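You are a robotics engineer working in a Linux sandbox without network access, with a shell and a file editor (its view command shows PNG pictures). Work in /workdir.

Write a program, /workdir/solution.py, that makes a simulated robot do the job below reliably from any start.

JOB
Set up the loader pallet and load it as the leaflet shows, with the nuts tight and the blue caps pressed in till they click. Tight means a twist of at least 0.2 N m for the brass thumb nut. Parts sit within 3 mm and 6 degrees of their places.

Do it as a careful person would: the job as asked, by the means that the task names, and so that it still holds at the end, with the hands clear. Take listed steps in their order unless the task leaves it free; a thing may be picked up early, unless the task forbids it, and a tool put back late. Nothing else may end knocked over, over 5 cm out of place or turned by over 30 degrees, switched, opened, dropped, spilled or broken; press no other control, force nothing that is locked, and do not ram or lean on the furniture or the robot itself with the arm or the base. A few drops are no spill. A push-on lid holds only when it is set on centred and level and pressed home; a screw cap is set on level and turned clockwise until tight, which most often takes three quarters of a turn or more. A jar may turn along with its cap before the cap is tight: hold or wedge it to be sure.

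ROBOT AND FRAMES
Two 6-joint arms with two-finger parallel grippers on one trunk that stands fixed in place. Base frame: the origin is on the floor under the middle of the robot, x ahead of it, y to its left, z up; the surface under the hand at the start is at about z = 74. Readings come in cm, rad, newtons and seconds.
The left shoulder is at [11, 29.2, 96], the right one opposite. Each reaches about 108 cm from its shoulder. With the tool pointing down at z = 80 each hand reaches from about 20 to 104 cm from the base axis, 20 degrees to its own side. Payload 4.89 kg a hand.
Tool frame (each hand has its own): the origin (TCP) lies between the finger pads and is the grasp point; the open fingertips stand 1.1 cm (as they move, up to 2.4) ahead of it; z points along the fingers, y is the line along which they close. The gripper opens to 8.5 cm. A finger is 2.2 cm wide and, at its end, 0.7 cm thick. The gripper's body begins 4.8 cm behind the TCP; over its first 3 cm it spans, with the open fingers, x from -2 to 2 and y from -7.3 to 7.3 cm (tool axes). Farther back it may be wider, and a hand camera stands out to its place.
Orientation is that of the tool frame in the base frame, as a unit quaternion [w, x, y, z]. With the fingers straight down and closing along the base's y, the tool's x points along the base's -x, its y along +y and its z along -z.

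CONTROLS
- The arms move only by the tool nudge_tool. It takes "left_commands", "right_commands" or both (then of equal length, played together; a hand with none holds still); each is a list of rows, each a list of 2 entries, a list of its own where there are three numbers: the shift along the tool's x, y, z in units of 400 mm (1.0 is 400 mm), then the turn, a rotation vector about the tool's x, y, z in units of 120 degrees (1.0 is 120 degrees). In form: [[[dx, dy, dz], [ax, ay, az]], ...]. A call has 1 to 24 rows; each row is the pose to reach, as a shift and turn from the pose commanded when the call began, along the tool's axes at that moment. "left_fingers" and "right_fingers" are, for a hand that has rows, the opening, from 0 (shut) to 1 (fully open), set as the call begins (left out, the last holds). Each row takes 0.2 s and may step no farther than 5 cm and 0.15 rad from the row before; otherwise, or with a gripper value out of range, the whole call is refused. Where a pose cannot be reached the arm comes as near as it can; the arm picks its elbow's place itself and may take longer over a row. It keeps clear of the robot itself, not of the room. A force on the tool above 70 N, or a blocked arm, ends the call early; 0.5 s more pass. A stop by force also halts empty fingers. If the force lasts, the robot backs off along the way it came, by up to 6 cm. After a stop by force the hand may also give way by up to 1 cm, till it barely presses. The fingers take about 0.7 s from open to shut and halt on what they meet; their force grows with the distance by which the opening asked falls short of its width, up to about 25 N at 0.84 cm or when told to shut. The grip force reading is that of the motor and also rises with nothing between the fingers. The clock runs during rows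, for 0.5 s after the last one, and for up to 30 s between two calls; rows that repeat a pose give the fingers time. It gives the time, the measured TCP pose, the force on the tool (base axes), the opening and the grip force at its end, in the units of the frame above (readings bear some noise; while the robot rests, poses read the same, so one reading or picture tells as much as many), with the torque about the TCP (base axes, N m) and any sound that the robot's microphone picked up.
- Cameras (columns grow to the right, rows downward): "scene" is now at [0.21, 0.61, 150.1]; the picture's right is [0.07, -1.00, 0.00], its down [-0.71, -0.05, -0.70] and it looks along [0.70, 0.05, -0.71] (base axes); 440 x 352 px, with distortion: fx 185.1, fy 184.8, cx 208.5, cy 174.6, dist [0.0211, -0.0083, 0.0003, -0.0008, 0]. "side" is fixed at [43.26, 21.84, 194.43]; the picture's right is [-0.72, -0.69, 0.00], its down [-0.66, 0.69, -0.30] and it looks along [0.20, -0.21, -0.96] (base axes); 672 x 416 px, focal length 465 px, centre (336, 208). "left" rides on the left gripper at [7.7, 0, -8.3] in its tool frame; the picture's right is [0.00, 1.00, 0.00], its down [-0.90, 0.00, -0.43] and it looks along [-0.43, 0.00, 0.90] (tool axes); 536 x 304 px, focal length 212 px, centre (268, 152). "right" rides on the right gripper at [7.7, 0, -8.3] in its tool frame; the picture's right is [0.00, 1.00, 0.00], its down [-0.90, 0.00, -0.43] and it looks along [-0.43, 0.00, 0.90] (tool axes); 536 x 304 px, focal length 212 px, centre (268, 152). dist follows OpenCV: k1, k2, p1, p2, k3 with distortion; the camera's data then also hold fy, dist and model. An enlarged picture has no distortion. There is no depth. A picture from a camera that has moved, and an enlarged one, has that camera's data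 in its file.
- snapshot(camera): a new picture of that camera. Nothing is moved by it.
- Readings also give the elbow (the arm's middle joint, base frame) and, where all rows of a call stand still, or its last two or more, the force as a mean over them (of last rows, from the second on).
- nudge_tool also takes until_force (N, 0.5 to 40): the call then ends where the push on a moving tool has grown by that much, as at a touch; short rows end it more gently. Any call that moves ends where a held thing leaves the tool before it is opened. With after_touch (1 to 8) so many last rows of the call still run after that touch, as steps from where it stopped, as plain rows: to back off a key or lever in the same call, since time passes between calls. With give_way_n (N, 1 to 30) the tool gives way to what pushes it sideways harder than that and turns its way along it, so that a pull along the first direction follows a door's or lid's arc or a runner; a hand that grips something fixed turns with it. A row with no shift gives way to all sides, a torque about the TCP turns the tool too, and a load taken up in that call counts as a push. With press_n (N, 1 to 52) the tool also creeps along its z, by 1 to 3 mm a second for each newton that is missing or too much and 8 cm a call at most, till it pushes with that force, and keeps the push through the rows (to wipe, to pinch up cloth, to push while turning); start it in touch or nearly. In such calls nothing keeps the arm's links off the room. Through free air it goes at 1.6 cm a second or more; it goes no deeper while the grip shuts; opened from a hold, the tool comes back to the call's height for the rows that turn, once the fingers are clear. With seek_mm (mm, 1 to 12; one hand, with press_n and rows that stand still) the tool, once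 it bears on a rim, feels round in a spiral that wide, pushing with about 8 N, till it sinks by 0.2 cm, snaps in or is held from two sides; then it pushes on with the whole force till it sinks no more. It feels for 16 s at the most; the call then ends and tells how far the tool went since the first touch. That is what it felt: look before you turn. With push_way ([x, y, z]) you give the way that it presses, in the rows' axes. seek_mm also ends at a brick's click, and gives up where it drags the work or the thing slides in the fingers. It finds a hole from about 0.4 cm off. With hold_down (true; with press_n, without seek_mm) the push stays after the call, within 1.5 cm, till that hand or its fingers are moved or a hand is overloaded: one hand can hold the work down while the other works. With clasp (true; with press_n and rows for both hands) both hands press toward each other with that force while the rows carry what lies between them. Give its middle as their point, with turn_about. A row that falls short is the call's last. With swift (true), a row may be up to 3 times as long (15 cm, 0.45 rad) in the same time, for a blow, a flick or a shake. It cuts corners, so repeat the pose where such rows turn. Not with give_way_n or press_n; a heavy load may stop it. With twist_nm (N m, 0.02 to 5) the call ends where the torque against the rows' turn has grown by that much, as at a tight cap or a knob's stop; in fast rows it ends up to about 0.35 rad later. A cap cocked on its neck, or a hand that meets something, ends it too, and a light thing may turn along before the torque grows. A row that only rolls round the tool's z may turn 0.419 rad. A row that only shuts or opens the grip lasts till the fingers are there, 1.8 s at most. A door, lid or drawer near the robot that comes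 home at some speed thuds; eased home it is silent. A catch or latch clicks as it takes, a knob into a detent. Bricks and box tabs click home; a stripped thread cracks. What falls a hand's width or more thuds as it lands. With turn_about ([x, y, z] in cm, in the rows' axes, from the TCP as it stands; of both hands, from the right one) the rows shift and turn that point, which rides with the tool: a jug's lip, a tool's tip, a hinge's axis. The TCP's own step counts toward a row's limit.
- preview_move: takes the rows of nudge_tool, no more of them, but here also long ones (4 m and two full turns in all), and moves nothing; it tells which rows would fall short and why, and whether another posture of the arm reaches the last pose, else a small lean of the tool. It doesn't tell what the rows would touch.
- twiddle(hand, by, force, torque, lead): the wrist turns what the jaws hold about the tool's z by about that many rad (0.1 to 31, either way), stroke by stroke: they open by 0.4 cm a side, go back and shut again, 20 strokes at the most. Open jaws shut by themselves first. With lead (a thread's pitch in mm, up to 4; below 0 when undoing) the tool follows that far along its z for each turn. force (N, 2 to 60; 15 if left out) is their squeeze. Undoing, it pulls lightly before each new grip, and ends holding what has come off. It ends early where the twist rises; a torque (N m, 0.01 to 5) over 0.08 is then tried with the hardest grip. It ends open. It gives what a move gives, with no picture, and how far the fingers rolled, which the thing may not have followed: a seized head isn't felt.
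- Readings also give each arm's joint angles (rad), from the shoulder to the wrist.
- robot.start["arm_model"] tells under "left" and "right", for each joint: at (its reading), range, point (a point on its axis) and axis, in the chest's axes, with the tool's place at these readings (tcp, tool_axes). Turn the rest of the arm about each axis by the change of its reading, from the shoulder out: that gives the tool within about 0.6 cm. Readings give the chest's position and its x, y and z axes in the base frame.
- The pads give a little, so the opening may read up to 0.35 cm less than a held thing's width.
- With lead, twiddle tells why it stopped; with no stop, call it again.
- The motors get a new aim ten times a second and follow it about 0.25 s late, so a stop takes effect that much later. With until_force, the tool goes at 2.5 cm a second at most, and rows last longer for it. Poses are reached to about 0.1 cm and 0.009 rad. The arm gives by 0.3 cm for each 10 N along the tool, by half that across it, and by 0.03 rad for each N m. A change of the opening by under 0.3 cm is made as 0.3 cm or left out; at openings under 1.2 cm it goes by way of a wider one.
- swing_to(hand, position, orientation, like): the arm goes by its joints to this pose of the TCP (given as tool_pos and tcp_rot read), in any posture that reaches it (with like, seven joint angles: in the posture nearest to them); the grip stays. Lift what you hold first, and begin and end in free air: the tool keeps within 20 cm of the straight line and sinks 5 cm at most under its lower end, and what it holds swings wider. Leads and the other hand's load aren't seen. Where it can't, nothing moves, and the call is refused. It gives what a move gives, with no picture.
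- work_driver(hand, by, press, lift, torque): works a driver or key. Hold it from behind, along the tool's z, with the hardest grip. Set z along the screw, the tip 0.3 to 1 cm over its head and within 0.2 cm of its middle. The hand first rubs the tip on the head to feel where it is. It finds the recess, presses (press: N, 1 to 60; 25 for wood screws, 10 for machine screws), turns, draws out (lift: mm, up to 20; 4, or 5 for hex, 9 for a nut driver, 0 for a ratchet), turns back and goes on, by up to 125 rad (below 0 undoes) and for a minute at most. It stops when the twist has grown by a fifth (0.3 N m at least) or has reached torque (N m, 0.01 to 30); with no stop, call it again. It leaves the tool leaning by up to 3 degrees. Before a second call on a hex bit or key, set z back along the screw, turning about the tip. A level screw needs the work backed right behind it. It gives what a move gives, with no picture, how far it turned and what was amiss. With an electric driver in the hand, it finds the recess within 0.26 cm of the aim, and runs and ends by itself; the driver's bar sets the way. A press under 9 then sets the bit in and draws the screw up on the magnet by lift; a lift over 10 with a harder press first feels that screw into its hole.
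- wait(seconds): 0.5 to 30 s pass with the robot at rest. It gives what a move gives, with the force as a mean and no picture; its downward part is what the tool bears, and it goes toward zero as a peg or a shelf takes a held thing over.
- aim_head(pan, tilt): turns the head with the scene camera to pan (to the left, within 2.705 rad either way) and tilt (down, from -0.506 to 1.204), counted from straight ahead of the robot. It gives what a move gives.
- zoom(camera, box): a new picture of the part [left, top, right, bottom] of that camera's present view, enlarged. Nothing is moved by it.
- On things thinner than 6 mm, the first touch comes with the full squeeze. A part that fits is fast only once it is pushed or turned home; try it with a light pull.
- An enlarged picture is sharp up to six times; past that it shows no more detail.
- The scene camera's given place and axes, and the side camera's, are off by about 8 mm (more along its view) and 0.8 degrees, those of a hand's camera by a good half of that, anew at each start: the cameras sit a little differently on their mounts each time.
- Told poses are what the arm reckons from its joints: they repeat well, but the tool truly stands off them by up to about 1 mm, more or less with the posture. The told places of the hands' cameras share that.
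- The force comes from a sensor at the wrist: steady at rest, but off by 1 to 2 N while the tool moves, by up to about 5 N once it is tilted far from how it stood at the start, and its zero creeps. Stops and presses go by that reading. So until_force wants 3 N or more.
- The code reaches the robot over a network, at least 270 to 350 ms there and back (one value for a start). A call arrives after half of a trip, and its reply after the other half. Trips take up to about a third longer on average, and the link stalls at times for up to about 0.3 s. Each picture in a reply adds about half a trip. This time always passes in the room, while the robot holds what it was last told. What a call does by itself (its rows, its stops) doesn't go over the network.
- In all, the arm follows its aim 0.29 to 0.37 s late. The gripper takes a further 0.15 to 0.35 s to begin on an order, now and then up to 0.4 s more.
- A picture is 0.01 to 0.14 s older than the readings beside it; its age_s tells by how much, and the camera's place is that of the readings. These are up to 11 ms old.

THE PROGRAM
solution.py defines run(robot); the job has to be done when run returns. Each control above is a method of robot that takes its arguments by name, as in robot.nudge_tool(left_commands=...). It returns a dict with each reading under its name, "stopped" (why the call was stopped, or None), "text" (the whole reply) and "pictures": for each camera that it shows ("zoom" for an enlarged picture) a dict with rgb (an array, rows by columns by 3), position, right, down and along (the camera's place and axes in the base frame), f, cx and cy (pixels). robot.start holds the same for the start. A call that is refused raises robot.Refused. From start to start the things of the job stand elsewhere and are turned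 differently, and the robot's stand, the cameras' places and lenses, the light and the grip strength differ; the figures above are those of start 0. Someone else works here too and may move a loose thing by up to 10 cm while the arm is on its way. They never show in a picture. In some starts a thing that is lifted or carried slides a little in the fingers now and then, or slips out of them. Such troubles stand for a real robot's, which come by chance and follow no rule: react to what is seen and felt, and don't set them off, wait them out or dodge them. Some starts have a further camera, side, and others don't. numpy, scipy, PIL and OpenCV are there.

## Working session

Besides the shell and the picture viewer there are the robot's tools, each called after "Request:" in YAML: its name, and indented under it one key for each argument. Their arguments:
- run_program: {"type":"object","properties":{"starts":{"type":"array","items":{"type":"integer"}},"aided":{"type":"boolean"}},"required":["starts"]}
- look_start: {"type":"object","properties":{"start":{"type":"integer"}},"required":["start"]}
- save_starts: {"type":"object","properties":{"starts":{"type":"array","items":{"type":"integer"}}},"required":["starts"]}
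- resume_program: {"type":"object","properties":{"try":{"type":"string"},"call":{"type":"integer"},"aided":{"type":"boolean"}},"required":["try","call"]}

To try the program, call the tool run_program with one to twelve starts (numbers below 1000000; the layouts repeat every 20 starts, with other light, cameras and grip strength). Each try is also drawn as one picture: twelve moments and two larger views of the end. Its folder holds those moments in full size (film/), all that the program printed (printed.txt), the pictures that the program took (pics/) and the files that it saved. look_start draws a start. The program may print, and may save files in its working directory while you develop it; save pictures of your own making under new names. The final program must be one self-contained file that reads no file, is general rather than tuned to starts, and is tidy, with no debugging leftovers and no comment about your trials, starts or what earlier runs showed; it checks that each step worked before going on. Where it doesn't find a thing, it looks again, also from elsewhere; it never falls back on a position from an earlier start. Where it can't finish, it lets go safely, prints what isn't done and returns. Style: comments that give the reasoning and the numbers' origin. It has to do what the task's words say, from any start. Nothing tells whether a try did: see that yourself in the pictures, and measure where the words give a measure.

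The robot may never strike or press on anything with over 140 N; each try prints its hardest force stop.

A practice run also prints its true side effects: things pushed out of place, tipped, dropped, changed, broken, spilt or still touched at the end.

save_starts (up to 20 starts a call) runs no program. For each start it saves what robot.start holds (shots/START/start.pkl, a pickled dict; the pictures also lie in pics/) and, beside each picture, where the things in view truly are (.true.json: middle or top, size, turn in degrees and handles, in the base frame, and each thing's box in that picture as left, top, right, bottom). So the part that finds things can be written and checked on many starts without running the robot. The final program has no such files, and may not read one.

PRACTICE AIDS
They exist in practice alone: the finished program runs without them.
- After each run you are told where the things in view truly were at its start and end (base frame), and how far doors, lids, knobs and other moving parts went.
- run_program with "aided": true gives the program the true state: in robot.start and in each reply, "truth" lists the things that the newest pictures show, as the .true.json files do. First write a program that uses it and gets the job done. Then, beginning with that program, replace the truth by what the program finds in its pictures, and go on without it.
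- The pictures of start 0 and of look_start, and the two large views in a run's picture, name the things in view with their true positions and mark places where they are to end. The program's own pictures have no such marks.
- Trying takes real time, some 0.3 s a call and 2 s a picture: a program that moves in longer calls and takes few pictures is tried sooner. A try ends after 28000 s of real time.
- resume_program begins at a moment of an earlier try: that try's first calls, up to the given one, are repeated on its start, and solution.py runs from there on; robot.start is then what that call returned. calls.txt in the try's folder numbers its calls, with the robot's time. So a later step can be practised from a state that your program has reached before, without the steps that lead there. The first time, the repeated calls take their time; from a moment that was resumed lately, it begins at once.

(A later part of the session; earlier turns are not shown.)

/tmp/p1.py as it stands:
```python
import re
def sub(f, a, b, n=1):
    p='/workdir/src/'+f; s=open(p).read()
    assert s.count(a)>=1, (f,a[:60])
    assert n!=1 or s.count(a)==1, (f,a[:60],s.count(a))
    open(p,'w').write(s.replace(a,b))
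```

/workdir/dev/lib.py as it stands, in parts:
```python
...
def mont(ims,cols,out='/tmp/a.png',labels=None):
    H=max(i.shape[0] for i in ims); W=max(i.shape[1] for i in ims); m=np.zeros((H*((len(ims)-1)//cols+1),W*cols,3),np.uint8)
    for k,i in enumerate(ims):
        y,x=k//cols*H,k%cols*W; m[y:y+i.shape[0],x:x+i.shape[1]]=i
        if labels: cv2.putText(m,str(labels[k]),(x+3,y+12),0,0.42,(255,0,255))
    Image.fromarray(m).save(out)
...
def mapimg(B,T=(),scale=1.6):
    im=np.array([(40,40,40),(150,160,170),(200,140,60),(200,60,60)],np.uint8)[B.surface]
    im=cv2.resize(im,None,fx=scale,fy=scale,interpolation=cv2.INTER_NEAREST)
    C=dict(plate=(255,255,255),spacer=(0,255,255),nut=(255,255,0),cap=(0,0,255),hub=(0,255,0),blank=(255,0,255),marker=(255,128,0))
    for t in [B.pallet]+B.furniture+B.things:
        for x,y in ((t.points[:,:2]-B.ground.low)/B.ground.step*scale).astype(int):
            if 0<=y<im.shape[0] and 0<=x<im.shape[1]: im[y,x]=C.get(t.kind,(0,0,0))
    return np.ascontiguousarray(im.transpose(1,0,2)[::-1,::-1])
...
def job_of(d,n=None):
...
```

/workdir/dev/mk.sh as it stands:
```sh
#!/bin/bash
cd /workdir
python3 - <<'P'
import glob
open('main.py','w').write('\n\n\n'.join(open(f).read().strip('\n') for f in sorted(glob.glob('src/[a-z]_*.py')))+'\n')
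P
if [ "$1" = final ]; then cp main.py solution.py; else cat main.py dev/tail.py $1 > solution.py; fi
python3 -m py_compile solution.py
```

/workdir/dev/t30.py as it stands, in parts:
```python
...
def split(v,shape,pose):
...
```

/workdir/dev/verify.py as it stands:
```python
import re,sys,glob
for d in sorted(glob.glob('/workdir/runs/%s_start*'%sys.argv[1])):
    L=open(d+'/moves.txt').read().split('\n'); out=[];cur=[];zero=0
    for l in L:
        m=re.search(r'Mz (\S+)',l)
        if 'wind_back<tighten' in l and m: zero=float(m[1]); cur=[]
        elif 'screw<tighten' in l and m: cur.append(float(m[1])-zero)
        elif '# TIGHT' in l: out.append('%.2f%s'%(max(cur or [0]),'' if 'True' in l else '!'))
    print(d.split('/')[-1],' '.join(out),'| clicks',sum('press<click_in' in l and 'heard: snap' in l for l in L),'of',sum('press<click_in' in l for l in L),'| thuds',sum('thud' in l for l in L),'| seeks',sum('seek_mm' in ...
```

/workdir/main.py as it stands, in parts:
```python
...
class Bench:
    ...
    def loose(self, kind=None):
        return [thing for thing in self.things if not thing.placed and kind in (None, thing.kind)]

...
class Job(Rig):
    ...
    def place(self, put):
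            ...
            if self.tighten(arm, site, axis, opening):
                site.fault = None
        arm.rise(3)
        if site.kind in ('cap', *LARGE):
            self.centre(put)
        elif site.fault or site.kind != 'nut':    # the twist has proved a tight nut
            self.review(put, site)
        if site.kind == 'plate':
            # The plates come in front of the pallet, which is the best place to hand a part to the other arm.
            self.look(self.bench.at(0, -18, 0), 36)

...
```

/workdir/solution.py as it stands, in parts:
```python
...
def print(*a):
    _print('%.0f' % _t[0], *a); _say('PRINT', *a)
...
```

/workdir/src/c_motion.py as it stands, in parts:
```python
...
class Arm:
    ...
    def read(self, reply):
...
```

View /tmp/a.png

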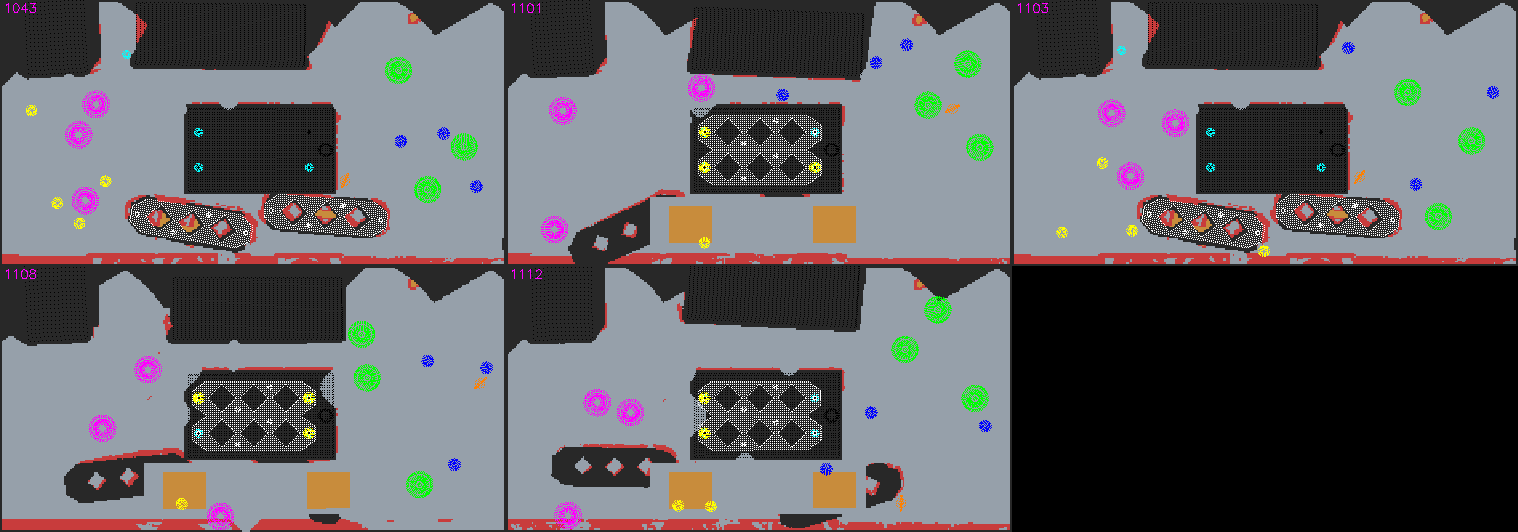

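Request:
run_program:
  starts: [90,91,92,93,94,95,96,97,98,99]

```text
start 90: the program ran to its end; ended at 1537 s after 600 calls; force stops 0; side effects: none; picture: runs/029_start90/film.png
truly, at the start (base frame, cm): plate spacer middle [81.3, 45.0, 74.8], turned -109.0 degrees; plate spacer middle [64.2, 26.3, 74.8], turned -170.0 degrees; plate spacer middle [75.1, 33.4, 74.8], turned 170.0 degrees; plate spacer middle [68.6, 31.8, 74.8], turned -23.0 degrees; pocket plate middle [52.1, 14.2, 76.5], turned -73.0 degrees; pocket plate middle [50.7, -19.6, 76.5], turned 103.0 degrees; cast blank middle [80.8, 16.5, 77.7], turned 175.0 degrees; finished hub middle [74.9, -32.9, 77.6], turned -133.0 degrees; cast blank middle [92.1, 26.2, 77.7], turned -157.0 degrees; finished hub middle [91.3, -36.1, 77.6], turned -24.0 degrees; cast blank middle [74.7, 39.8, 77.7], turned -1.0 degrees; finished hub middle [81.1, -44.3, 77.6], turned 87.0 degrees; yellow lot marker middle [69.6, -42.5, 76.9], turned 0.0 degrees; brass thumb nut middle [48.4, 34.4, 74.8], turned -164.0 degrees; brass thumb nut middle [62.5, 33.4, 74.8], turned -30.0 degrees; brass thumb nut middle [66.0, 17.5, 74.8], turned -33.0 degrees
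truly, at the end (base frame, cm): plate spacer middle [73.4, 9.8, 75.9], turned -139.0 degrees; plate spacer middle [64.6, -17.8, 75.9], turned 60.0 degrees; plate spacer middle [64.6, 9.8, 75.9], turned 140.0 degrees; plate spacer middle [73.4, -17.8, 75.9], turned -64.0 degrees; pocket plate middle [64.6, -4.1, 77.8], turned -90.0 degrees; pocket plate middle [73.4, -4.0, 77.8], turned 90.0 degrees; cast blank middle [64.6, -4.1, 78.9], turned 159.0 degrees; finished hub middle [73.4, -4.0, 78.8], turned -105.0 degrees; cast blank middle [64.6, -12.1, 78.9], turned 173.0 degrees; finished hub middle [73.4, 3.9, 78.8], turned 3.0 degrees; cast blank middle [64.6, 3.9, 78.9], turned -30.0 degrees; finished hub middle [73.5, -12.0, 78.8], turned 114.0 degrees; yellow lot marker middle [69.0, -21.9, 78.1], turned 90.0 degrees; brass thumb nut middle [64.6, -17.8, 78.0], turned -107.0 degrees; brass thumb nut middle [73.4, -17.8, 78.0], turned 33.0 degrees; brass thumb nut middle [64.6, 9.8, 78.0], turned 66.0 degrees
212 a spacer has left the fingers
248 a spacer has left the fingers
316 a spacer was missed by the fingers
1537 done

start 91: the program ran to its end; ended at 1404 s after 554 calls; force stops 0; side effects: none; picture: runs/029_start91/film.png
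truly, at the start (base frame, cm): plate spacer middle [43.8, -1.1, 74.8], turned -97.0 degrees; plate spacer middle [75.4, 18.4, 74.8], turned -8.0 degrees; plate spacer middle [71.4, 20.0, 74.8], turned -34.0 degrees; plate spacer middle [63.9, 40.3, 74.8], turned -134.0 degrees; pocket plate middle [45.5, 24.9, 76.0], turned 108.0 degrees; pocket plate middle [52.8, -9.5, 76.3], turned -177.0 degrees; cast blank middle [78.9, 31.3, 77.7], turned 1.0 degrees; finished hub middle [67.5, -27.0, 77.6], turned -144.0 degrees; cast blank middle [69.7, 27.3, 77.7], turned -80.0 degrees; finished hub middle [45.7, -39.9, 77.6], turned -56.0 degrees; cast blank middle [73.0, 45.4, 77.7], turned 135.0 degrees; finished hub middle [63.4, -38.7, 77.6], turned -82.0 degrees; yellow lot marker middle [78.6, -43.3, 76.9], turned -128.0 degrees; brass thumb nut middle [76.5, 8.3, 74.8], turned 146.0 degrees; brass thumb nut middle [49.6, 5.2, 74.8], turned -59.0 degrees; brass thumb nut middle [57.7, 46.0, 74.8], turned -154.0 degrees
truly, at the end (base frame, cm): plate spacer middle [68.4, -17.8, 75.9], turned -142.0 degrees; plate spacer middle [59.6, 9.8, 75.9], turned -22.0 degrees; plate spacer middle [59.6, -17.8, 75.9], turned -79.0 degrees; plate spacer middle [68.4, 9.8, 75.9], turned -134.0 degrees; pocket plate middle [59.6, -3.9, 77.8], turned 90.0 degrees; pocket plate middle [68.4, -4.1, 77.8], turned 90.0 degrees; cast blank middle [59.6, -11.9, 78.9], turned -42.0 degrees; finished hub middle [68.4, 4.0, 78.8], turned -117.0 degrees; cast blank middle [59.5, -4.0, 78.9], turned -113.0 degrees; finished hub middle [68.4, -12.1, 78.8], turned -29.0 degrees; cast blank middle [59.7, 4.1, 78.9], turned 101.0 degrees; finished hub middle [68.4, -4.0, 78.8], turned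 -54.0 degrees; yellow lot marker middle [64.0, -21.9, 78.1], turned -90.0 degrees; brass thumb nut middle [59.6, -17.8, 78.0], turned 178.0 degrees; brass thumb nut middle [68.4, -17.8, 78.0], turned 3.0 degrees; brass thumb nut middle [68.4, 9.8, 78.0], turned -55.0 degrees
1404 done

start 92: the program ran to its end; ended at 1412 s after 599 calls; force stops 0; side effects: none; picture: runs/029_start92/film.png
truly, at the start (base frame, cm): plate spacer middle [65.3, 18.0, 74.8], turned -74.0 degrees; plate spacer middle [55.5, -5.6, 74.8], turned 173.0 degrees; plate spacer middle [84.9, 0.2, 74.8], turned -132.0 degrees; plate spacer middle [65.4, 34.8, 74.8], turned -94.0 degrees; pocket plate middle [56.0, 26.9, 76.0], turned -91.0 degrees; pocket plate middle [49.0, -29.3, 76.5], turned -74.0 degrees; cast blank middle [80.2, 12.9, 77.7], turned -46.0 degrees; finished hub middle [78.2, -51.6, 77.6], turned 72.0 degrees; cast blank middle [68.9, 10.5, 77.7], turned 166.0 degrees; finished hub middle [68.5, -38.9, 77.6], turned 172.0 degrees; cast blank middle [77.5, 46.3, 77.7], turned 111.0 degrees; finished hub middle [82.7, -62.7, 77.6], turned -9.0 degrees; yellow lot marker middle [85.6, -32.4, 76.9], turned 100.0 degrees; brass thumb nut middle [50.7, -7.1, 74.8], turned 167.0 degrees; brass thumb nut middle [83.7, 25.1, 74.8], turned 93.0 degrees; brass thumb nut middle [73.8, 24.8, 74.8], turned -147.0 degrees
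truly, at the end (base frame, cm): plate spacer middle [73.4, -22.7, 75.9], turned -104.0 degrees; plate spacer middle [64.6, -22.7, 75.9], turned 157.0 degrees; plate spacer middle [73.4, 4.8, 75.9], turned -124.0 degrees; pocket plate middle [64.6, -8.9, 77.8], turned -90.0 degrees; pocket plate middle [73.4, -9.0, 77.8], turned -90.0 degrees; cast blank middle [64.6, -9.0, 78.9], turned -61.0 degrees; finished hub middle [73.5, -9.1, 78.8], turned 104.0 degrees; cast blank middle [64.6, -17.0, 78.9], turned 141.0 degrees; finished hub middle [73.4, -0.9, 78.8], turned -158.0 degrees; cast blank middle [64.6, -0.8, 78.9], turned 64.0 degrees; finished hub middle [73.4, -17.0, 78.8], turned 25.0 degrees; yellow lot marker middle [69.0, -26.8, 78.1], turned 90.0 degrees; brass thumb nut middle [73.4, -22.8, 78.0], turned 128.0 degrees; brass thumb nut middle [73.4, 4.8, 78.0], turned 130.0 degrees; brass thumb nut middle [64.6, 4.8, 78.0], turned -46.0 degrees; brass thumb nut middle [64.6, -22.8, 78.0], turned -61.0 degrees
272 a spacer was missed by the fingers
1412 done

start 93: the program ran to its end; ended at 1383 s after 556 calls; force stops 0; side effects: none; picture: runs/029_start93/film.png
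truly, at the start (base frame, cm): plate spacer middle [79.7, 50.7, 74.8], turned -75.0 degrees; plate spacer middle [52.8, 40.7, 74.8], turned -146.0 degrees; plate spacer middle [89.9, 23.0, 74.8], turned 55.0 degrees; plate spacer middle [93.3, 34.8, 74.8], turned -29.0 degrees; pocket plate middle [50.9, 19.5, 76.5], turned -93.0 degrees; pocket plate middle [51.3, -14.5, 76.5], turned 74.0 degrees; cast blank middle [75.6, 20.5, 77.7], turned -148.0 degrees; finished hub middle [81.7, -24.5, 77.6], turned -79.0 degrees; cast blank middle [78.1, 32.1, 77.7], turned -166.0 degrees; finished hub middle [68.2, -28.8, 77.6], turned -90.0 degrees; cast blank middle [64.3, 49.8, 77.7], turned -29.0 degrees; finished hub middle [71.2, -57.3, 77.6], turned 18.0 degrees; yellow lot marker middle [78.2, -34.6, 76.9], turned 72.0 degrees; brass thumb nut middle [61.8, 21.9, 74.8], turned -99.0 degrees; brass thumb nut middle [48.0, 39.5, 74.8], turned 77.0 degrees; brass thumb nut middle [69.4, 34.9, 74.8], turned 68.0 degrees
truly, at the end (base frame, cm): plate spacer middle [73.4, 14.9, 75.9], turned -165.0 degrees; plate spacer middle [64.6, -12.8, 75.9], turned 155.0 degrees; plate spacer middle [64.6, 14.8, 75.9], turned 71.0 degrees; plate spacer middle [73.4, -12.8, 75.9], turned -44.0 degrees; pocket plate middle [73.4, 1.1, 77.8], turned -90.0 degrees; pocket plate middle [64.6, 1.0, 77.8], turned 90.0 degrees; cast blank middle [64.7, 1.1, 78.9], turned -162.0 degrees; finished hub middle [73.5, 1.1, 78.8], turned -64.0 degrees; cast blank middle [64.6, -7.0, 78.9], turned 164.0 degrees; finished hub middle [73.4, 9.1, 78.8], turned -61.0 degrees; cast blank middle [64.7, 9.0, 78.9], turned -74.0 degrees; finished hub middle [73.5, -6.9, 78.8], turned 63.0 degrees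; yellow lot marker middle [69.0, -16.8, 78.1], turned 90.0 degrees; brass thumb nut middle [64.6, 14.8, 78.0], turned -38.0 degrees; brass thumb nut middle [73.4, -12.8, 78.0], turned 131.0 degrees; brass thumb nut middle [73.4, 14.8, 78.0], turned 129.0 degrees
1383 done

start 94: the program ran to its end; ended at 1509 s after 614 calls; force stops 0; side effects: none; picture: runs/029_start94/film.png
truly, at the start (base frame, cm): plate spacer middle [60.3, 41.9, 74.8], turned -177.0 degrees; plate spacer middle [49.8, 32.5, 74.8], turned 124.0 degrees; plate spacer middle [54.4, 44.9, 74.8], turned 73.0 degrees; plate spacer middle [73.5, 38.9, 74.8], turned 178.0 degrees; pocket plate middle [38.8, 19.9, 76.0], turned -93.0 degrees; pocket plate middle [38.7, -20.4, 76.5], turned -79.0 degrees; cast blank middle [61.0, 23.0, 77.7], turned -33.0 degrees; finished hub middle [66.0, -26.5, 77.6], turned -120.0 degrees; cast blank middle [60.8, 34.5, 77.7], turned -140.0 degrees; finished hub middle [84.6, -29.9, 77.6], turned -91.0 degrees; cast blank middle [61.9, 50.8, 77.7], turned 73.0 degrees; finished hub middle [62.8, -43.0, 77.6], turned 15.0 degrees; yellow lot marker middle [49.3, -35.5, 76.9], turned 102.0 degrees; brass thumb nut middle [42.3, 0.0, 74.8], turned -110.0 degrees; brass thumb nut middle [68.7, 25.8, 74.8], turned 92.0 degrees; brass thumb nut middle [72.1, 31.8, 74.8], turned 119.0 degrees
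truly, at the end (base frame, cm): plate spacer middle [54.5, -12.8, 75.9], turned 109.0 degrees; plate spacer middle [63.4, 14.8, 75.9], turned 124.0 degrees; plate spacer middle [54.6, 14.8, 75.9], turned 44.0 degrees; plate spacer middle [63.3, -12.8, 75.9], turned 148.0 degrees; pocket plate middle [54.5, 1.0, 77.8], turned -90.0 degrees; pocket plate middle [63.3, 1.0, 77.8], turned -90.0 degrees; cast blank middle [54.6, -7.0, 78.9], turned -68.0 degrees; finished hub middle [63.4, 1.0, 78.8], turned -101.0 degrees; cast blank middle [54.5, 1.1, 78.9], turned -174.0 degrees; finished hub middle [63.4, -7.0, 78.8], turned -64.0 degrees; cast blank middle [54.6, 9.1, 78.9], turned 23.0 degrees; finished hub middle [63.4, 8.9, 78.8], turned 62.0 degrees; yellow lot marker middle [59.1, -16.9, 78.1], turned 90.0 degrees; brass thumb nut middle [54.6, 14.8, 78.0], turned -109.0 degrees; brass thumb nut middle [63.4, 14.8, 78.0], turned -150.0 degrees; brass thumb nut middle [63.4, -12.8, 78.0], turned 157.0 degrees
458 a nut was missed by the fingers
1509 done

start 95: the program ran to its end; ended at 1435 s after 563 calls; force stops 0; side effects: none; picture: runs/029_start95/film.png
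truly, at the start (base frame, cm): plate spacer middle [90.9, 41.0, 74.8], turned -96.0 degrees; plate spacer middle [89.6, 17.4, 74.8], turned 166.0 degrees; plate spacer middle [77.3, 31.0, 74.8], turned 119.0 degrees; plate spacer middle [61.0, 26.2, 74.8], turned -51.0 degrees; pocket plate middle [59.4, 7.0, 76.5], turned -100.0 degrees; pocket plate middle [57.9, -30.9, 76.5], turned -95.0 degrees; cast blank middle [78.8, 18.6, 77.7], turned 8.0 degrees; finished hub middle [90.5, -34.8, 77.6], turned -77.0 degrees; cast blank middle [95.0, 25.6, 77.7], turned -77.0 degrees; finished hub middle [80.7, -39.3, 77.6], turned -1.0 degrees; cast blank middle [85.5, 33.4, 77.7], turned -90.0 degrees; finished hub middle [96.1, -54.7, 77.6], turned 108.0 degrees; yellow lot marker middle [72.3, -34.6, 76.9], turned 51.0 degrees; brass thumb nut middle [71.6, 22.3, 74.8], turned 160.0 degrees; brass thumb nut middle [56.4, 31.1, 74.8], turned 56.0 degrees; brass thumb nut middle [86.4, 22.9, 74.8], turned -86.0 degrees
truly, at the end (base frame, cm): plate spacer middle [83.4, -22.8, 75.9], turned -13.0 degrees; plate spacer middle [83.4, 4.8, 75.9], turned 151.0 degrees; plate spacer middle [74.6, -22.9, 75.9], turned 74.0 degrees; plate spacer middle [74.6, 4.8, 75.9], turned -96.0 degrees; pocket plate middle [74.6, -8.9, 77.8], turned -90.0 degrees; pocket plate middle [83.4, -8.9, 77.8], turned -90.0 degrees; cast blank middle [74.6, -1.0, 78.9], turned -4.0 degrees; finished hub middle [83.4, -17.0, 78.8], turned -63.0 degrees; cast blank middle [74.6, -17.0, 78.9], turned -110.0 degrees; finished hub middle [83.4, -1.0, 78.8], turned 29.0 degrees; cast blank middle [74.7, -9.0, 78.9], turned -118.0 degrees; finished hub middle [83.4, -9.0, 78.8], turned 139.0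 degrees; yellow lot marker middle [79.1, -26.9, 78.1], turned 90.0 degrees; brass thumb nut middle [74.6, -22.8, 78.0], turned 112.0 degrees; brass thumb nut middle [83.4, 4.8, 78.0], turned 98.0 degrees; brass thumb nut middle [83.4, -22.8, 78.0], turned -139.0 degrees
1435 done

start 96: the program ran to its end; ended at 1902 s after 720 calls; force stops 0; side effects: none; picture: runs/029_start96/film.png
truly, at the start (base frame, cm): plate spacer middle [59.2, 9.8, 74.8], turned 72.0 degrees; plate spacer middle [69.7, 30.6, 74.8], turned 162.0 degrees; plate spacer middle [46.0, -10.4, 74.8], turned 32.0 degrees; plate spacer middle [62.3, 3.9, 74.8], turned 177.0 degrees; pocket plate middle [37.8, 9.7, 76.3], turned -86.0 degrees; pocket plate middle [56.6, -19.4, 76.3], turned 174.0 degrees; cast blank middle [72.1, -2.8, 77.7], turned 91.0 degrees; finished hub middle [70.8, -39.6, 77.6], turned -102.0 degrees; cast blank middle [60.7, 40.7, 77.7], turned 40.0 degrees; finished hub middle [64.3, -50.8, 77.6], turned 7.0 degrees; cast blank middle [52.3, 9.0, 77.7], turned 177.0 degrees; finished hub middle [52.7, -71.5, 77.6], turned -8.0 degrees; yellow lot marker middle [55.0, -39.5, 76.9], turned 172.0 degrees; brass thumb nut middle [52.6, 29.5, 74.8], turned -117.0 degrees; brass thumb nut middle [49.1, 19.8, 74.8], turned 98.0 degrees; brass thumb nut middle [78.2, 12.1, 74.8], turned 170.0 degrees
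truly, at the end (base frame, cm): plate spacer middle [63.4, -0.2, 75.9], turned 117.0 degrees; plate spacer middle [54.6, -0.2, 75.9], turned 87.0 degrees; plate spacer middle [63.4, -27.8, 75.9], turned 30.0 degrees; plate spacer middle [54.6, -27.8, 75.9], turned 177.0 degrees; pocket plate middle [54.6, -13.9, 77.8], turned -90.0 degrees; pocket plate middle [63.4, -14.0, 77.8], turned 90.0 degrees; cast blank middle [54.6, -21.9, 78.9], turned 78.0 degrees; finished hub middle [63.5, -6.0, 78.8], turned -71.0 degrees; cast blank middle [54.7, -6.0, 78.9], turned -4.0 degrees; finished hub middle [63.5, -22.0, 78.8], turned 36.0 degrees; cast blank middle [54.7, -13.9, 78.9], turned 151.0 degrees; finished hub middle [63.4, -13.9, 78.8], turned 49.0 degrees; yellow lot marker middle [58.9, -31.9, 78.1], turned -90.0 degrees; brass thumb nut middle [54.6, -0.2, 78.0], turned -103.0 degrees; brass thumb nut middle [63.4, -27.8, 78.0], turned 38.0 degrees; brass thumb nut middle [63.4, -0.2, 78.0], turned -154.0 degrees
208 a spacer was missed by the fingers
313 a spacer has left the fingers
463 a plate has left the fingers
1022 a nut did not go in
1025 a nut has left the fingers
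1538 a hub has left the fingers
1789 a blank has left the fingers
1902 done

start 97: the program ran to its end; ended at 1385 s after 556 calls; force stops 0; side effects: none; picture: runs/029_start97/film.png
truly, at the start (base frame, cm): plate spacer middle [71.5, 24.2, 74.8], turned -155.0 degrees; plate spacer middle [56.4, 35.4, 74.8], turned 23.0 degrees; plate spacer middle [91.3, 10.2, 74.8], turned -97.0 degrees; plate spacer middle [87.5, 18.6, 74.8], turned -141.0 degrees; pocket plate middle [58.6, 14.7, 76.5], turned 86.0 degrees; pocket plate middle [53.0, -23.3, 76.0], turned -102.0 degrees; cast blank middle [74.7, 16.6, 77.7], turned -78.0 degrees; finished hub middle [79.3, -30.1, 77.6], turned -99.0 degrees; cast blank middle [80.0, 27.0, 77.7], turned 177.0 degrees; finished hub middle [84.1, -42.6, 77.6], turned 91.0 degrees; cast blank middle [84.3, 41.2, 77.7], turned 177.0 degrees; finished hub middle [80.9, -54.4, 77.6], turned -37.0 degrees; yellow lot marker middle [64.4, -39.5, 76.9], turned -100.0 degrees; brass thumb nut middle [72.5, 31.9, 74.8], turned 140.0 degrees; brass thumb nut middle [60.2, 45.2, 74.8], turned -51.0 degrees; brass thumb nut middle [63.0, 39.0, 74.8], turned 89.0 degrees
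truly, at the end (base frame, cm): plate spacer middle [69.6, -17.7, 75.9], turned -170.0 degrees; plate spacer middle [78.4, -17.8, 75.9], turned -21.0 degrees; plate spacer middle [69.6, 9.9, 75.9], turned -97.0 degrees; plate spacer middle [78.4, 9.9, 75.9], turned -126.0 degrees; pocket plate middle [69.6, -4.0, 77.8], turned 90.0 degrees; pocket plate middle [78.4, -4.0, 77.8], turned -90.0 degrees; cast blank middle [69.6, -11.9, 78.9], turned -93.0 degrees; finished hub middle [78.5, -12.1, 78.8], turned -84.0 degrees; cast blank middle [69.5, 4.0, 78.9], turned 162.0 degrees; finished hub middle [78.5, -4.0, 78.8], turned 120.0 degrees; cast blank middle [69.6, -3.9, 78.9], turned 147.0 degrees; finished hub middle [78.5, 4.0, 78.8], turned 8.0 degrees; yellow lot marker middle [74.1, -21.9, 78.1], turned -90.0 degrees; brass thumb nut middle [69.6, -17.8, 78.0], turned -148.0 degrees; brass thumb nut middle [78.4, 9.8, 78.0], turned -98.0 degrees; brass thumb nut middle [69.6, 9.8, 78.0], turned 177.0 degrees
1384 done

start 98: the program ran to its end; ended at 1592 s after 629 calls; force stops 0; side effects: none; picture: runs/029_start98/film.png
truly, at the start (base frame, cm): plate spacer middle [52.6, 49.4, 74.8], turned -73.0 degrees; plate spacer middle [73.2, 33.2, 74.8], turned -52.0 degrees; plate spacer middle [48.4, 40.7, 74.8], turned 98.0 degrees; plate spacer middle [56.0, 24.5, 74.8], turned 132.0 degrees; pocket plate middle [45.5, 18.8, 76.5], turned -103.0 degrees; pocket plate middle [45.1, -18.4, 76.5], turned -91.0 degrees; cast blank middle [63.8, 25.3, 77.7], turned -107.0 degrees; finished hub middle [76.5, -30.2, 77.6], turned 37.0 degrees; cast blank middle [86.3, 33.5, 77.7], turned -120.0 degrees; finished hub middle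 [61.4, -45.0, 77.6], turned -29.0 degrees; cast blank middle [45.2, 49.9, 77.7], turned 115.0 degrees; finished hub middle [88.2, -37.3, 77.6], turned -12.0 degrees; yellow lot marker middle [58.3, -32.9, 76.9], turned -9.0 degrees; brass thumb nut middle [59.6, 33.8, 74.8], turned 71.0 degrees; brass thumb nut middle [57.7, 39.2, 74.8], turned -155.0 degrees; brass thumb nut middle [76.3, 46.7, 74.8], turned 107.0 degrees
truly, at the end (base frame, cm): plate spacer middle [68.4, 14.8, 75.9], turned -88.0 degrees; plate spacer middle [59.6, 14.8, 75.9], turned -67.0 degrees; plate spacer middle [59.6, -12.8, 75.9], turned 68.0 degrees; plate spacer middle [68.4, -12.8, 75.9], turned 116.0 degrees; pocket plate middle [68.4, 1.0, 77.8], turned -90.0 degrees; pocket plate middle [59.6, 0.9, 77.8], turned -90.0 degrees; cast blank middle [59.6, 9.0, 78.9], turned -123.0 degrees; finished hub middle [68.6, 9.0, 78.8], turned 65.0 degrees; cast blank middle [59.6, -7.0, 78.9], turned -151.0 degrees; finished hub middle [68.4, -6.9, 78.8], turned 14.0 degrees; cast blank middle [59.6, 1.0, 78.9], turned 55.0 degrees; finished hub middle [68.5, 1.0, 78.8], turned 14.0 degrees; yellow lot marker middle [64.0, -16.9, 78.1], turned 90.0 degrees; brass thumb nut middle [59.6, 14.8, 78.0], turned 38.0 degrees; brass thumb nut middle [68.4, 14.8, 78.0], turned -127.0 degrees; brass thumb nut middle [68.4, -12.8, 78.0], turned 115.0 degrees
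580 a nut has left the fingers
980 a nut has left the fingers
1393 a cap has left the fingers
1591 done

start 99: the program ran to its end; ended at 1501 s after 618 calls; force stops 0; side effects: none; picture: runs/029_start99/film.png
truly, at the start (base frame, cm): plate spacer middle [49.1, 38.3, 74.8], turned -111.0 degrees; plate spacer middle [77.2, -10.8, 74.8], turned -104.0 degrees; plate spacer middle [63.6, 34.9, 74.8], turned -77.0 degrees; plate spacer middle [61.4, 49.8, 74.8], turned 84.0 degrees; pocket plate middle [45.7, 14.5, 76.5], turned -106.0 degrees; pocket plate middle [45.9, -19.3, 76.5], turned -90.0 degrees; cast blank middle [72.2, 18.8, 77.7], turned 88.0 degrees; finished hub middle [55.8, -27.6, 77.6], turned 79.0 degrees; cast blank middle [84.5, 29.6, 77.7], turned -50.0 degrees; finished hub middle [65.1, -29.9, 77.6], turned -90.0 degrees; cast blank middle [69.1, 43.5, 77.7], turned 34.0 degrees; finished hub middle [62.1, -44.3, 77.6], turned -109.0 degrees; yellow lot marker middle [87.0, -37.7, 76.9], turned -51.0 degrees; brass thumb nut middle [65.2, 16.5, 74.8], turned 58.0 degrees; brass thumb nut middle [80.2, 2.9, 74.8], turned 12.0 degrees; brass thumb nut middle [64.1, 25.7, 74.8], turned -85.0 degrees
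truly, at the end (base frame, cm): plate spacer middle [59.6, 9.8, 75.9], turned -170.0 degrees; plate spacer middle [68.4, -17.8, 75.9], turned -133.0 degrees; plate spacer middle [59.6, -17.8, 75.9], turned -138.0 degrees; plate spacer middle [68.4, 9.8, 75.9], turned 39.0 degrees; pocket plate middle [59.6, -3.9, 77.8], turned -90.0 degrees; pocket plate middle [68.4, -4.0, 77.8], turned -90.0 degrees; cast blank middle [59.6, -3.9, 78.9], turned 73.0 degrees; finished hub middle [68.4, 4.0, 78.8], turned 109.0 degrees; cast blank middle [59.6, 4.0, 78.9], turned -68.0 degrees; finished hub middle [68.5, -12.0, 78.8], turned -73.0 degrees; cast blank middle [59.6, -11.9, 78.9], turned -13.0 degrees; finished hub middle [68.5, -4.0, 78.8], turned -76.0 degrees; yellow lot marker middle [64.0, -21.8, 78.1], turned -90.0 degrees; brass thumb nut middle [68.4, 9.8, 78.0], turned 35.0 degrees; brass thumb nut middle [59.6, 9.8, 78.0], turned -5.0 degrees; brass thumb nut middle [68.4, -17.8, 78.0], turned 6.0 degrees
1501 done
```

```bash
cd /workdir; python3 dev/verify.py 029; cat > /tmp/m2.py <<'E'
exec(open('/workdir/dev/lib.py').read())
ims=[];lab=[]
for d in sorted(glob.glob('/workdir/runs/029_start*')):
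    d=d.split('/')[-1]
    L=[l for l in open(f'/workdir/runs/{d}/moves.txt') if 'STEP' in l]
    n=int([l for l in L if 'STEP nut' in l][0].split('view')[1].split()[0])
    J=job_of(d,n); ims.append(mapimg(J.bench,scale=1.2)); lab.append(d+' '+''.join(sorted(t.kind[0] for t in J.bench.loose())))
mont(ims,4,labels=lab)
E
python3 /tmp/m2.py; grep -B12 -A6 "a nut did not go in" runs/029_start96/moves.txt | cut -c1-240
```

```text
029_start90 0.32 0.31 0.31 0.34 | clicks 3 of 3 | thuds 0 | seeks 4
029_start91 0.33 0.36 0.31 0.37 | clicks 3 of 3 | thuds 0 | seeks 4
029_start92 0.33 0.29 0.28 0.29 | clicks 3 of 3 | thuds 0 | seeks 4
029_start93 0.32 0.28 0.28 0.30 | clicks 3 of 3 | thuds 0 | seeks 4
029_start94 0.30 0.29 0.26 0.28 | clicks 3 of 3 | thuds 0 | seeks 7
029_start95 0.30 0.32 0.35 0.35 | clicks 3 of 3 | thuds 0 | seeks 4
029_start96 0.27 0.27 0.27 0.30 | clicks 3 of 3 | thuds 0 | seeks 5
029_start97 0.31 0.32 0.37 0.31 | clicks 3 of 3 | thuds 0 | seeks 4
029_start98 0.34 0.30 0.29 0.32 | clicks 3 of 3 | thuds 0 | seeks 6
029_start99 0.26 0.26 0.27 0.28 | clicks 3 of 3 | thuds 0 | seeks 5
1000.9 r feel<pick<step rows 17 op None {'until_force': 4.0} -> [49.23, 19.82, 76.86] err [0.13, -0.02, 0.03] roll 0.79 lean 0 F [-0.7, 2.1, 0.3] Mz -0.01 w 4.47  
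1003.3 r grip<pick<step rows 2 op 0  -> [49.23, 19.81, 76.85] err [0.13, -0.03, 0.02] roll 0.79 lean 0 F [-0.2, 2.0, 0.3] Mz -0.01 w 2.67  
1004.9 r follow<rise<pick rows 3 op None  -> [49.21, 19.82, 79.84] err [0.11, -0.02, 0.01] roll 0.79 lean 0 F [-0.8, 2.3, -1.1] Mz -0.01 w 2.67  
   # STEP nut view 83 cpu 180
1009.0 r follow<travel<hover rows 15 op None  -> [63.27, -27.91, 85.73] err [-0.06, -0.06, -0.12] roll 0.77 lean 0 F [-0.6, 2.4, 0.3] Mz -0.02 w 2.67  
   # HOLD 083_place nut [ 0.37 -0.03  0.   -0.    0.    0.  ] [-0.02  0.48]
   # SITE 083_place stud_tip [ 0.06  0.04  0.   -0.   -0.    0.  ] 
1013.5 r feel<insert<place rows 9 op None {'until_force': 4.0} -> [63.62, -27.53, 81.33] err [-0.02, 0.0, -0.11] roll 0.76 lean 0 F [-0.5, 2.4, 0.3] Mz -0.01 w 2.67  
1015.0 r feel<insert<place rows 5 op None {'until_force': 5.0} -> [63.63, -27.53, 81.3] err [-0.01, 0.0, 0.73] roll 0.77 lean 0 F [-0.3, 2.8, 1.7] Mz -0.01 w 2.67 stopped in row 3 (right hand): the force on the tool changed by as much as wa
1020.6 r press<insert<place rows 5 op None {'press_n': 8, 'seek_mm': 3} -> [63.55, -27.65, 81.08] err [-0.08, -0.12, -0.22] roll 0.75 lean 1 F [0.8, 2.1, 1.4] Mz -0.02 w 2.67 stopped in row 5 (right hand): it sank and bears again, or is hel
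1022.1 r feel<insert<place rows 3 op None {'until_force': 5.0} -> [63.55, -27.65, 81.08] err [0.0, 0.0, 0.5] roll 0.75 lean 1 F [0.0, 2.0, 0.9] Mz -0.03 w 2.67 stopped in row 3 (right hand): the force on the tool changed by as much as was a
   # INSERT nut gap 0.35 False xy [-0.06 -0.09]
   # PRINT a nut did not go in
   # STEP nut view 84 cpu 181
1024.9 r grip<send<follow rows 2 op 0  -> [63.53, -27.7, 85.79] err [-0.01, 0.01, 0.02] roll 0.75 lean 1 F [-0.3, 2.0, -0.1] Mz -0.02 w 0.00  
1024.9 r follow<travel<hover rows 7 op None  -> [63.53, -27.7, 85.79] err [0.12, -0.21, -0.06] roll 0.75 lean 1 F [-0.3, 2.0, -0.1] Mz -0.02 w 0.00  
   # PRINT a nut has left the fingers
   # STEP nut view 84 cpu 181
1026.5 r follow<travel<face rows 3 op 8.5  -> [67.14, -24.04, 94.46] err [-0.03, 0.05, 0.07] roll 0.66 lean 11 F [-0.1, 1.2, -0.9] Mz 0.03 w 8.50  
```

View /tmp/a.png

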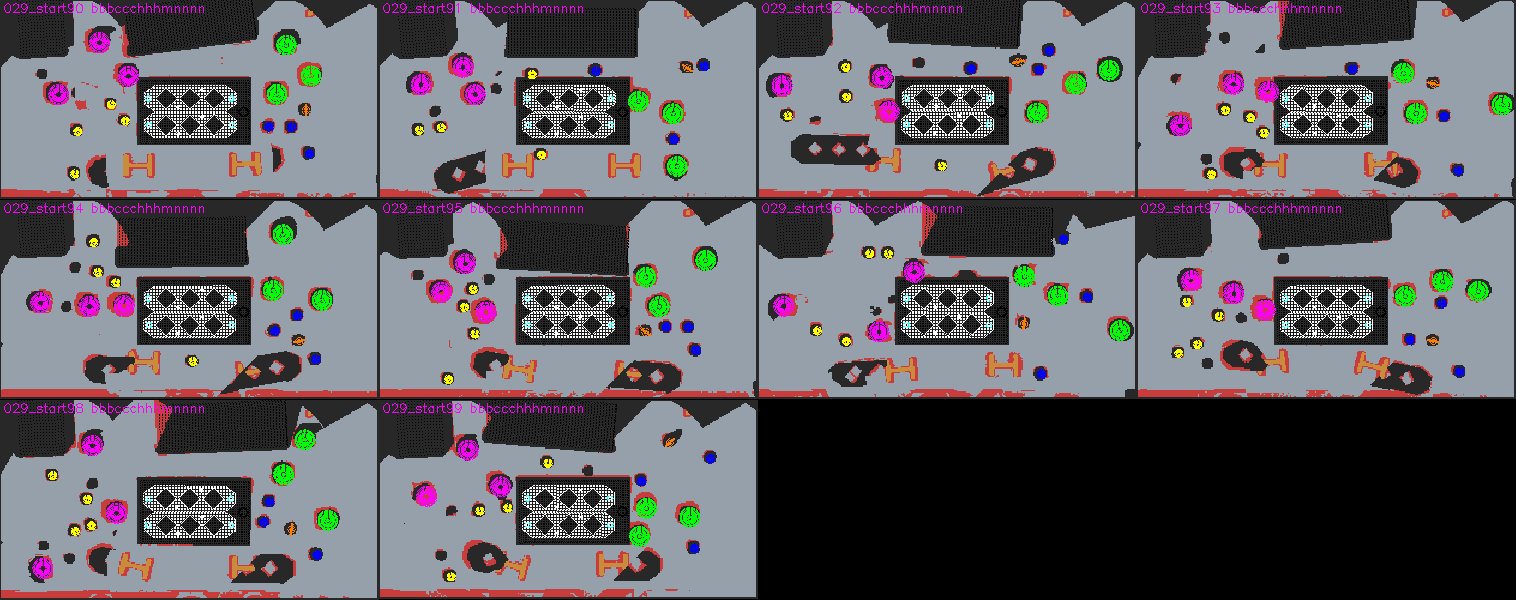

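```bash
cd /workdir; python3 - <<'E'
exec(open('/tmp/p1.py').read())
sub('h_job.py',"            # The plates come in front of the pallet, which is the best place to hand a part to the other arm.\n","            # It may have covered the table just in front of the pallet, where both arms reach to hand parts over.\n")
E
dev/mk.sh final; rm -rf dev/snap/030; cp -r src dev/snap/030
python3 - <<'E'
import ast,re,collections
src=open('/workdir/solution.py').read(); t=ast.parse(src)
names=collections.Counter(re.findall(r'[A-Za-z_]\w*',src))
defs=[n.name for n in ast.walk(t) if isinstance(n,(ast.FunctionDef,ast.ClassDef))]+[x.id for n in t.body if isinstance(n,ast.Assign) for y in n.targets for x in ast.walk(y) if isinstance(x,ast.Name)]
print('unused',[d for d in defs if names[d]<2]); print('long',[i for i,l in enumerate(src.split('\n'),1) if len(l)>120]); print(len(src.split('\n')))
E
grep -n -i -E "#.*(start|tried|trial|run[s ]|earlier|layout|observ|practice|seen in)" solution.py; sed -n '/^def band_holds/,/^class Stance/p' solution.py | tail -16; diff main.py solution.py && echo clean
```

```text
unused ['run', '__bool__']
long []
2399
259:# amid the studs; x runs along it toward the ring, y toward the back row.
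1351:# A fallen part is taken across a round band: its width, and from where to where it runs on the part.
1781:            # The hands start above everything on the table.
                effort = tilt_of(end) + 2 * (tilt_of(end) > 0.6) + 0.6 * leans + 0.15 / bites[index] + rank
                found.append((effort, hold, width))
        holds += sorted(found, key=lambda each: each[0])[:1]
    return sorted(holds, key=lambda each: each[0])


def spare_holds(thing):
    """The same for any part that the usual grip doesn't get."""
    if is_fallen(thing):
        return band_holds(thing)
    # On the flag's faces the tool can lean only along the flag; on its edges, across it.
    return [(abs(tilt), ideal_hold('marker', tilt) @ spin(np.pi / 2), FLAG_WIDE)
            for tilt in TILTS if thing.kind == 'marker']


class Stance:
clean
```

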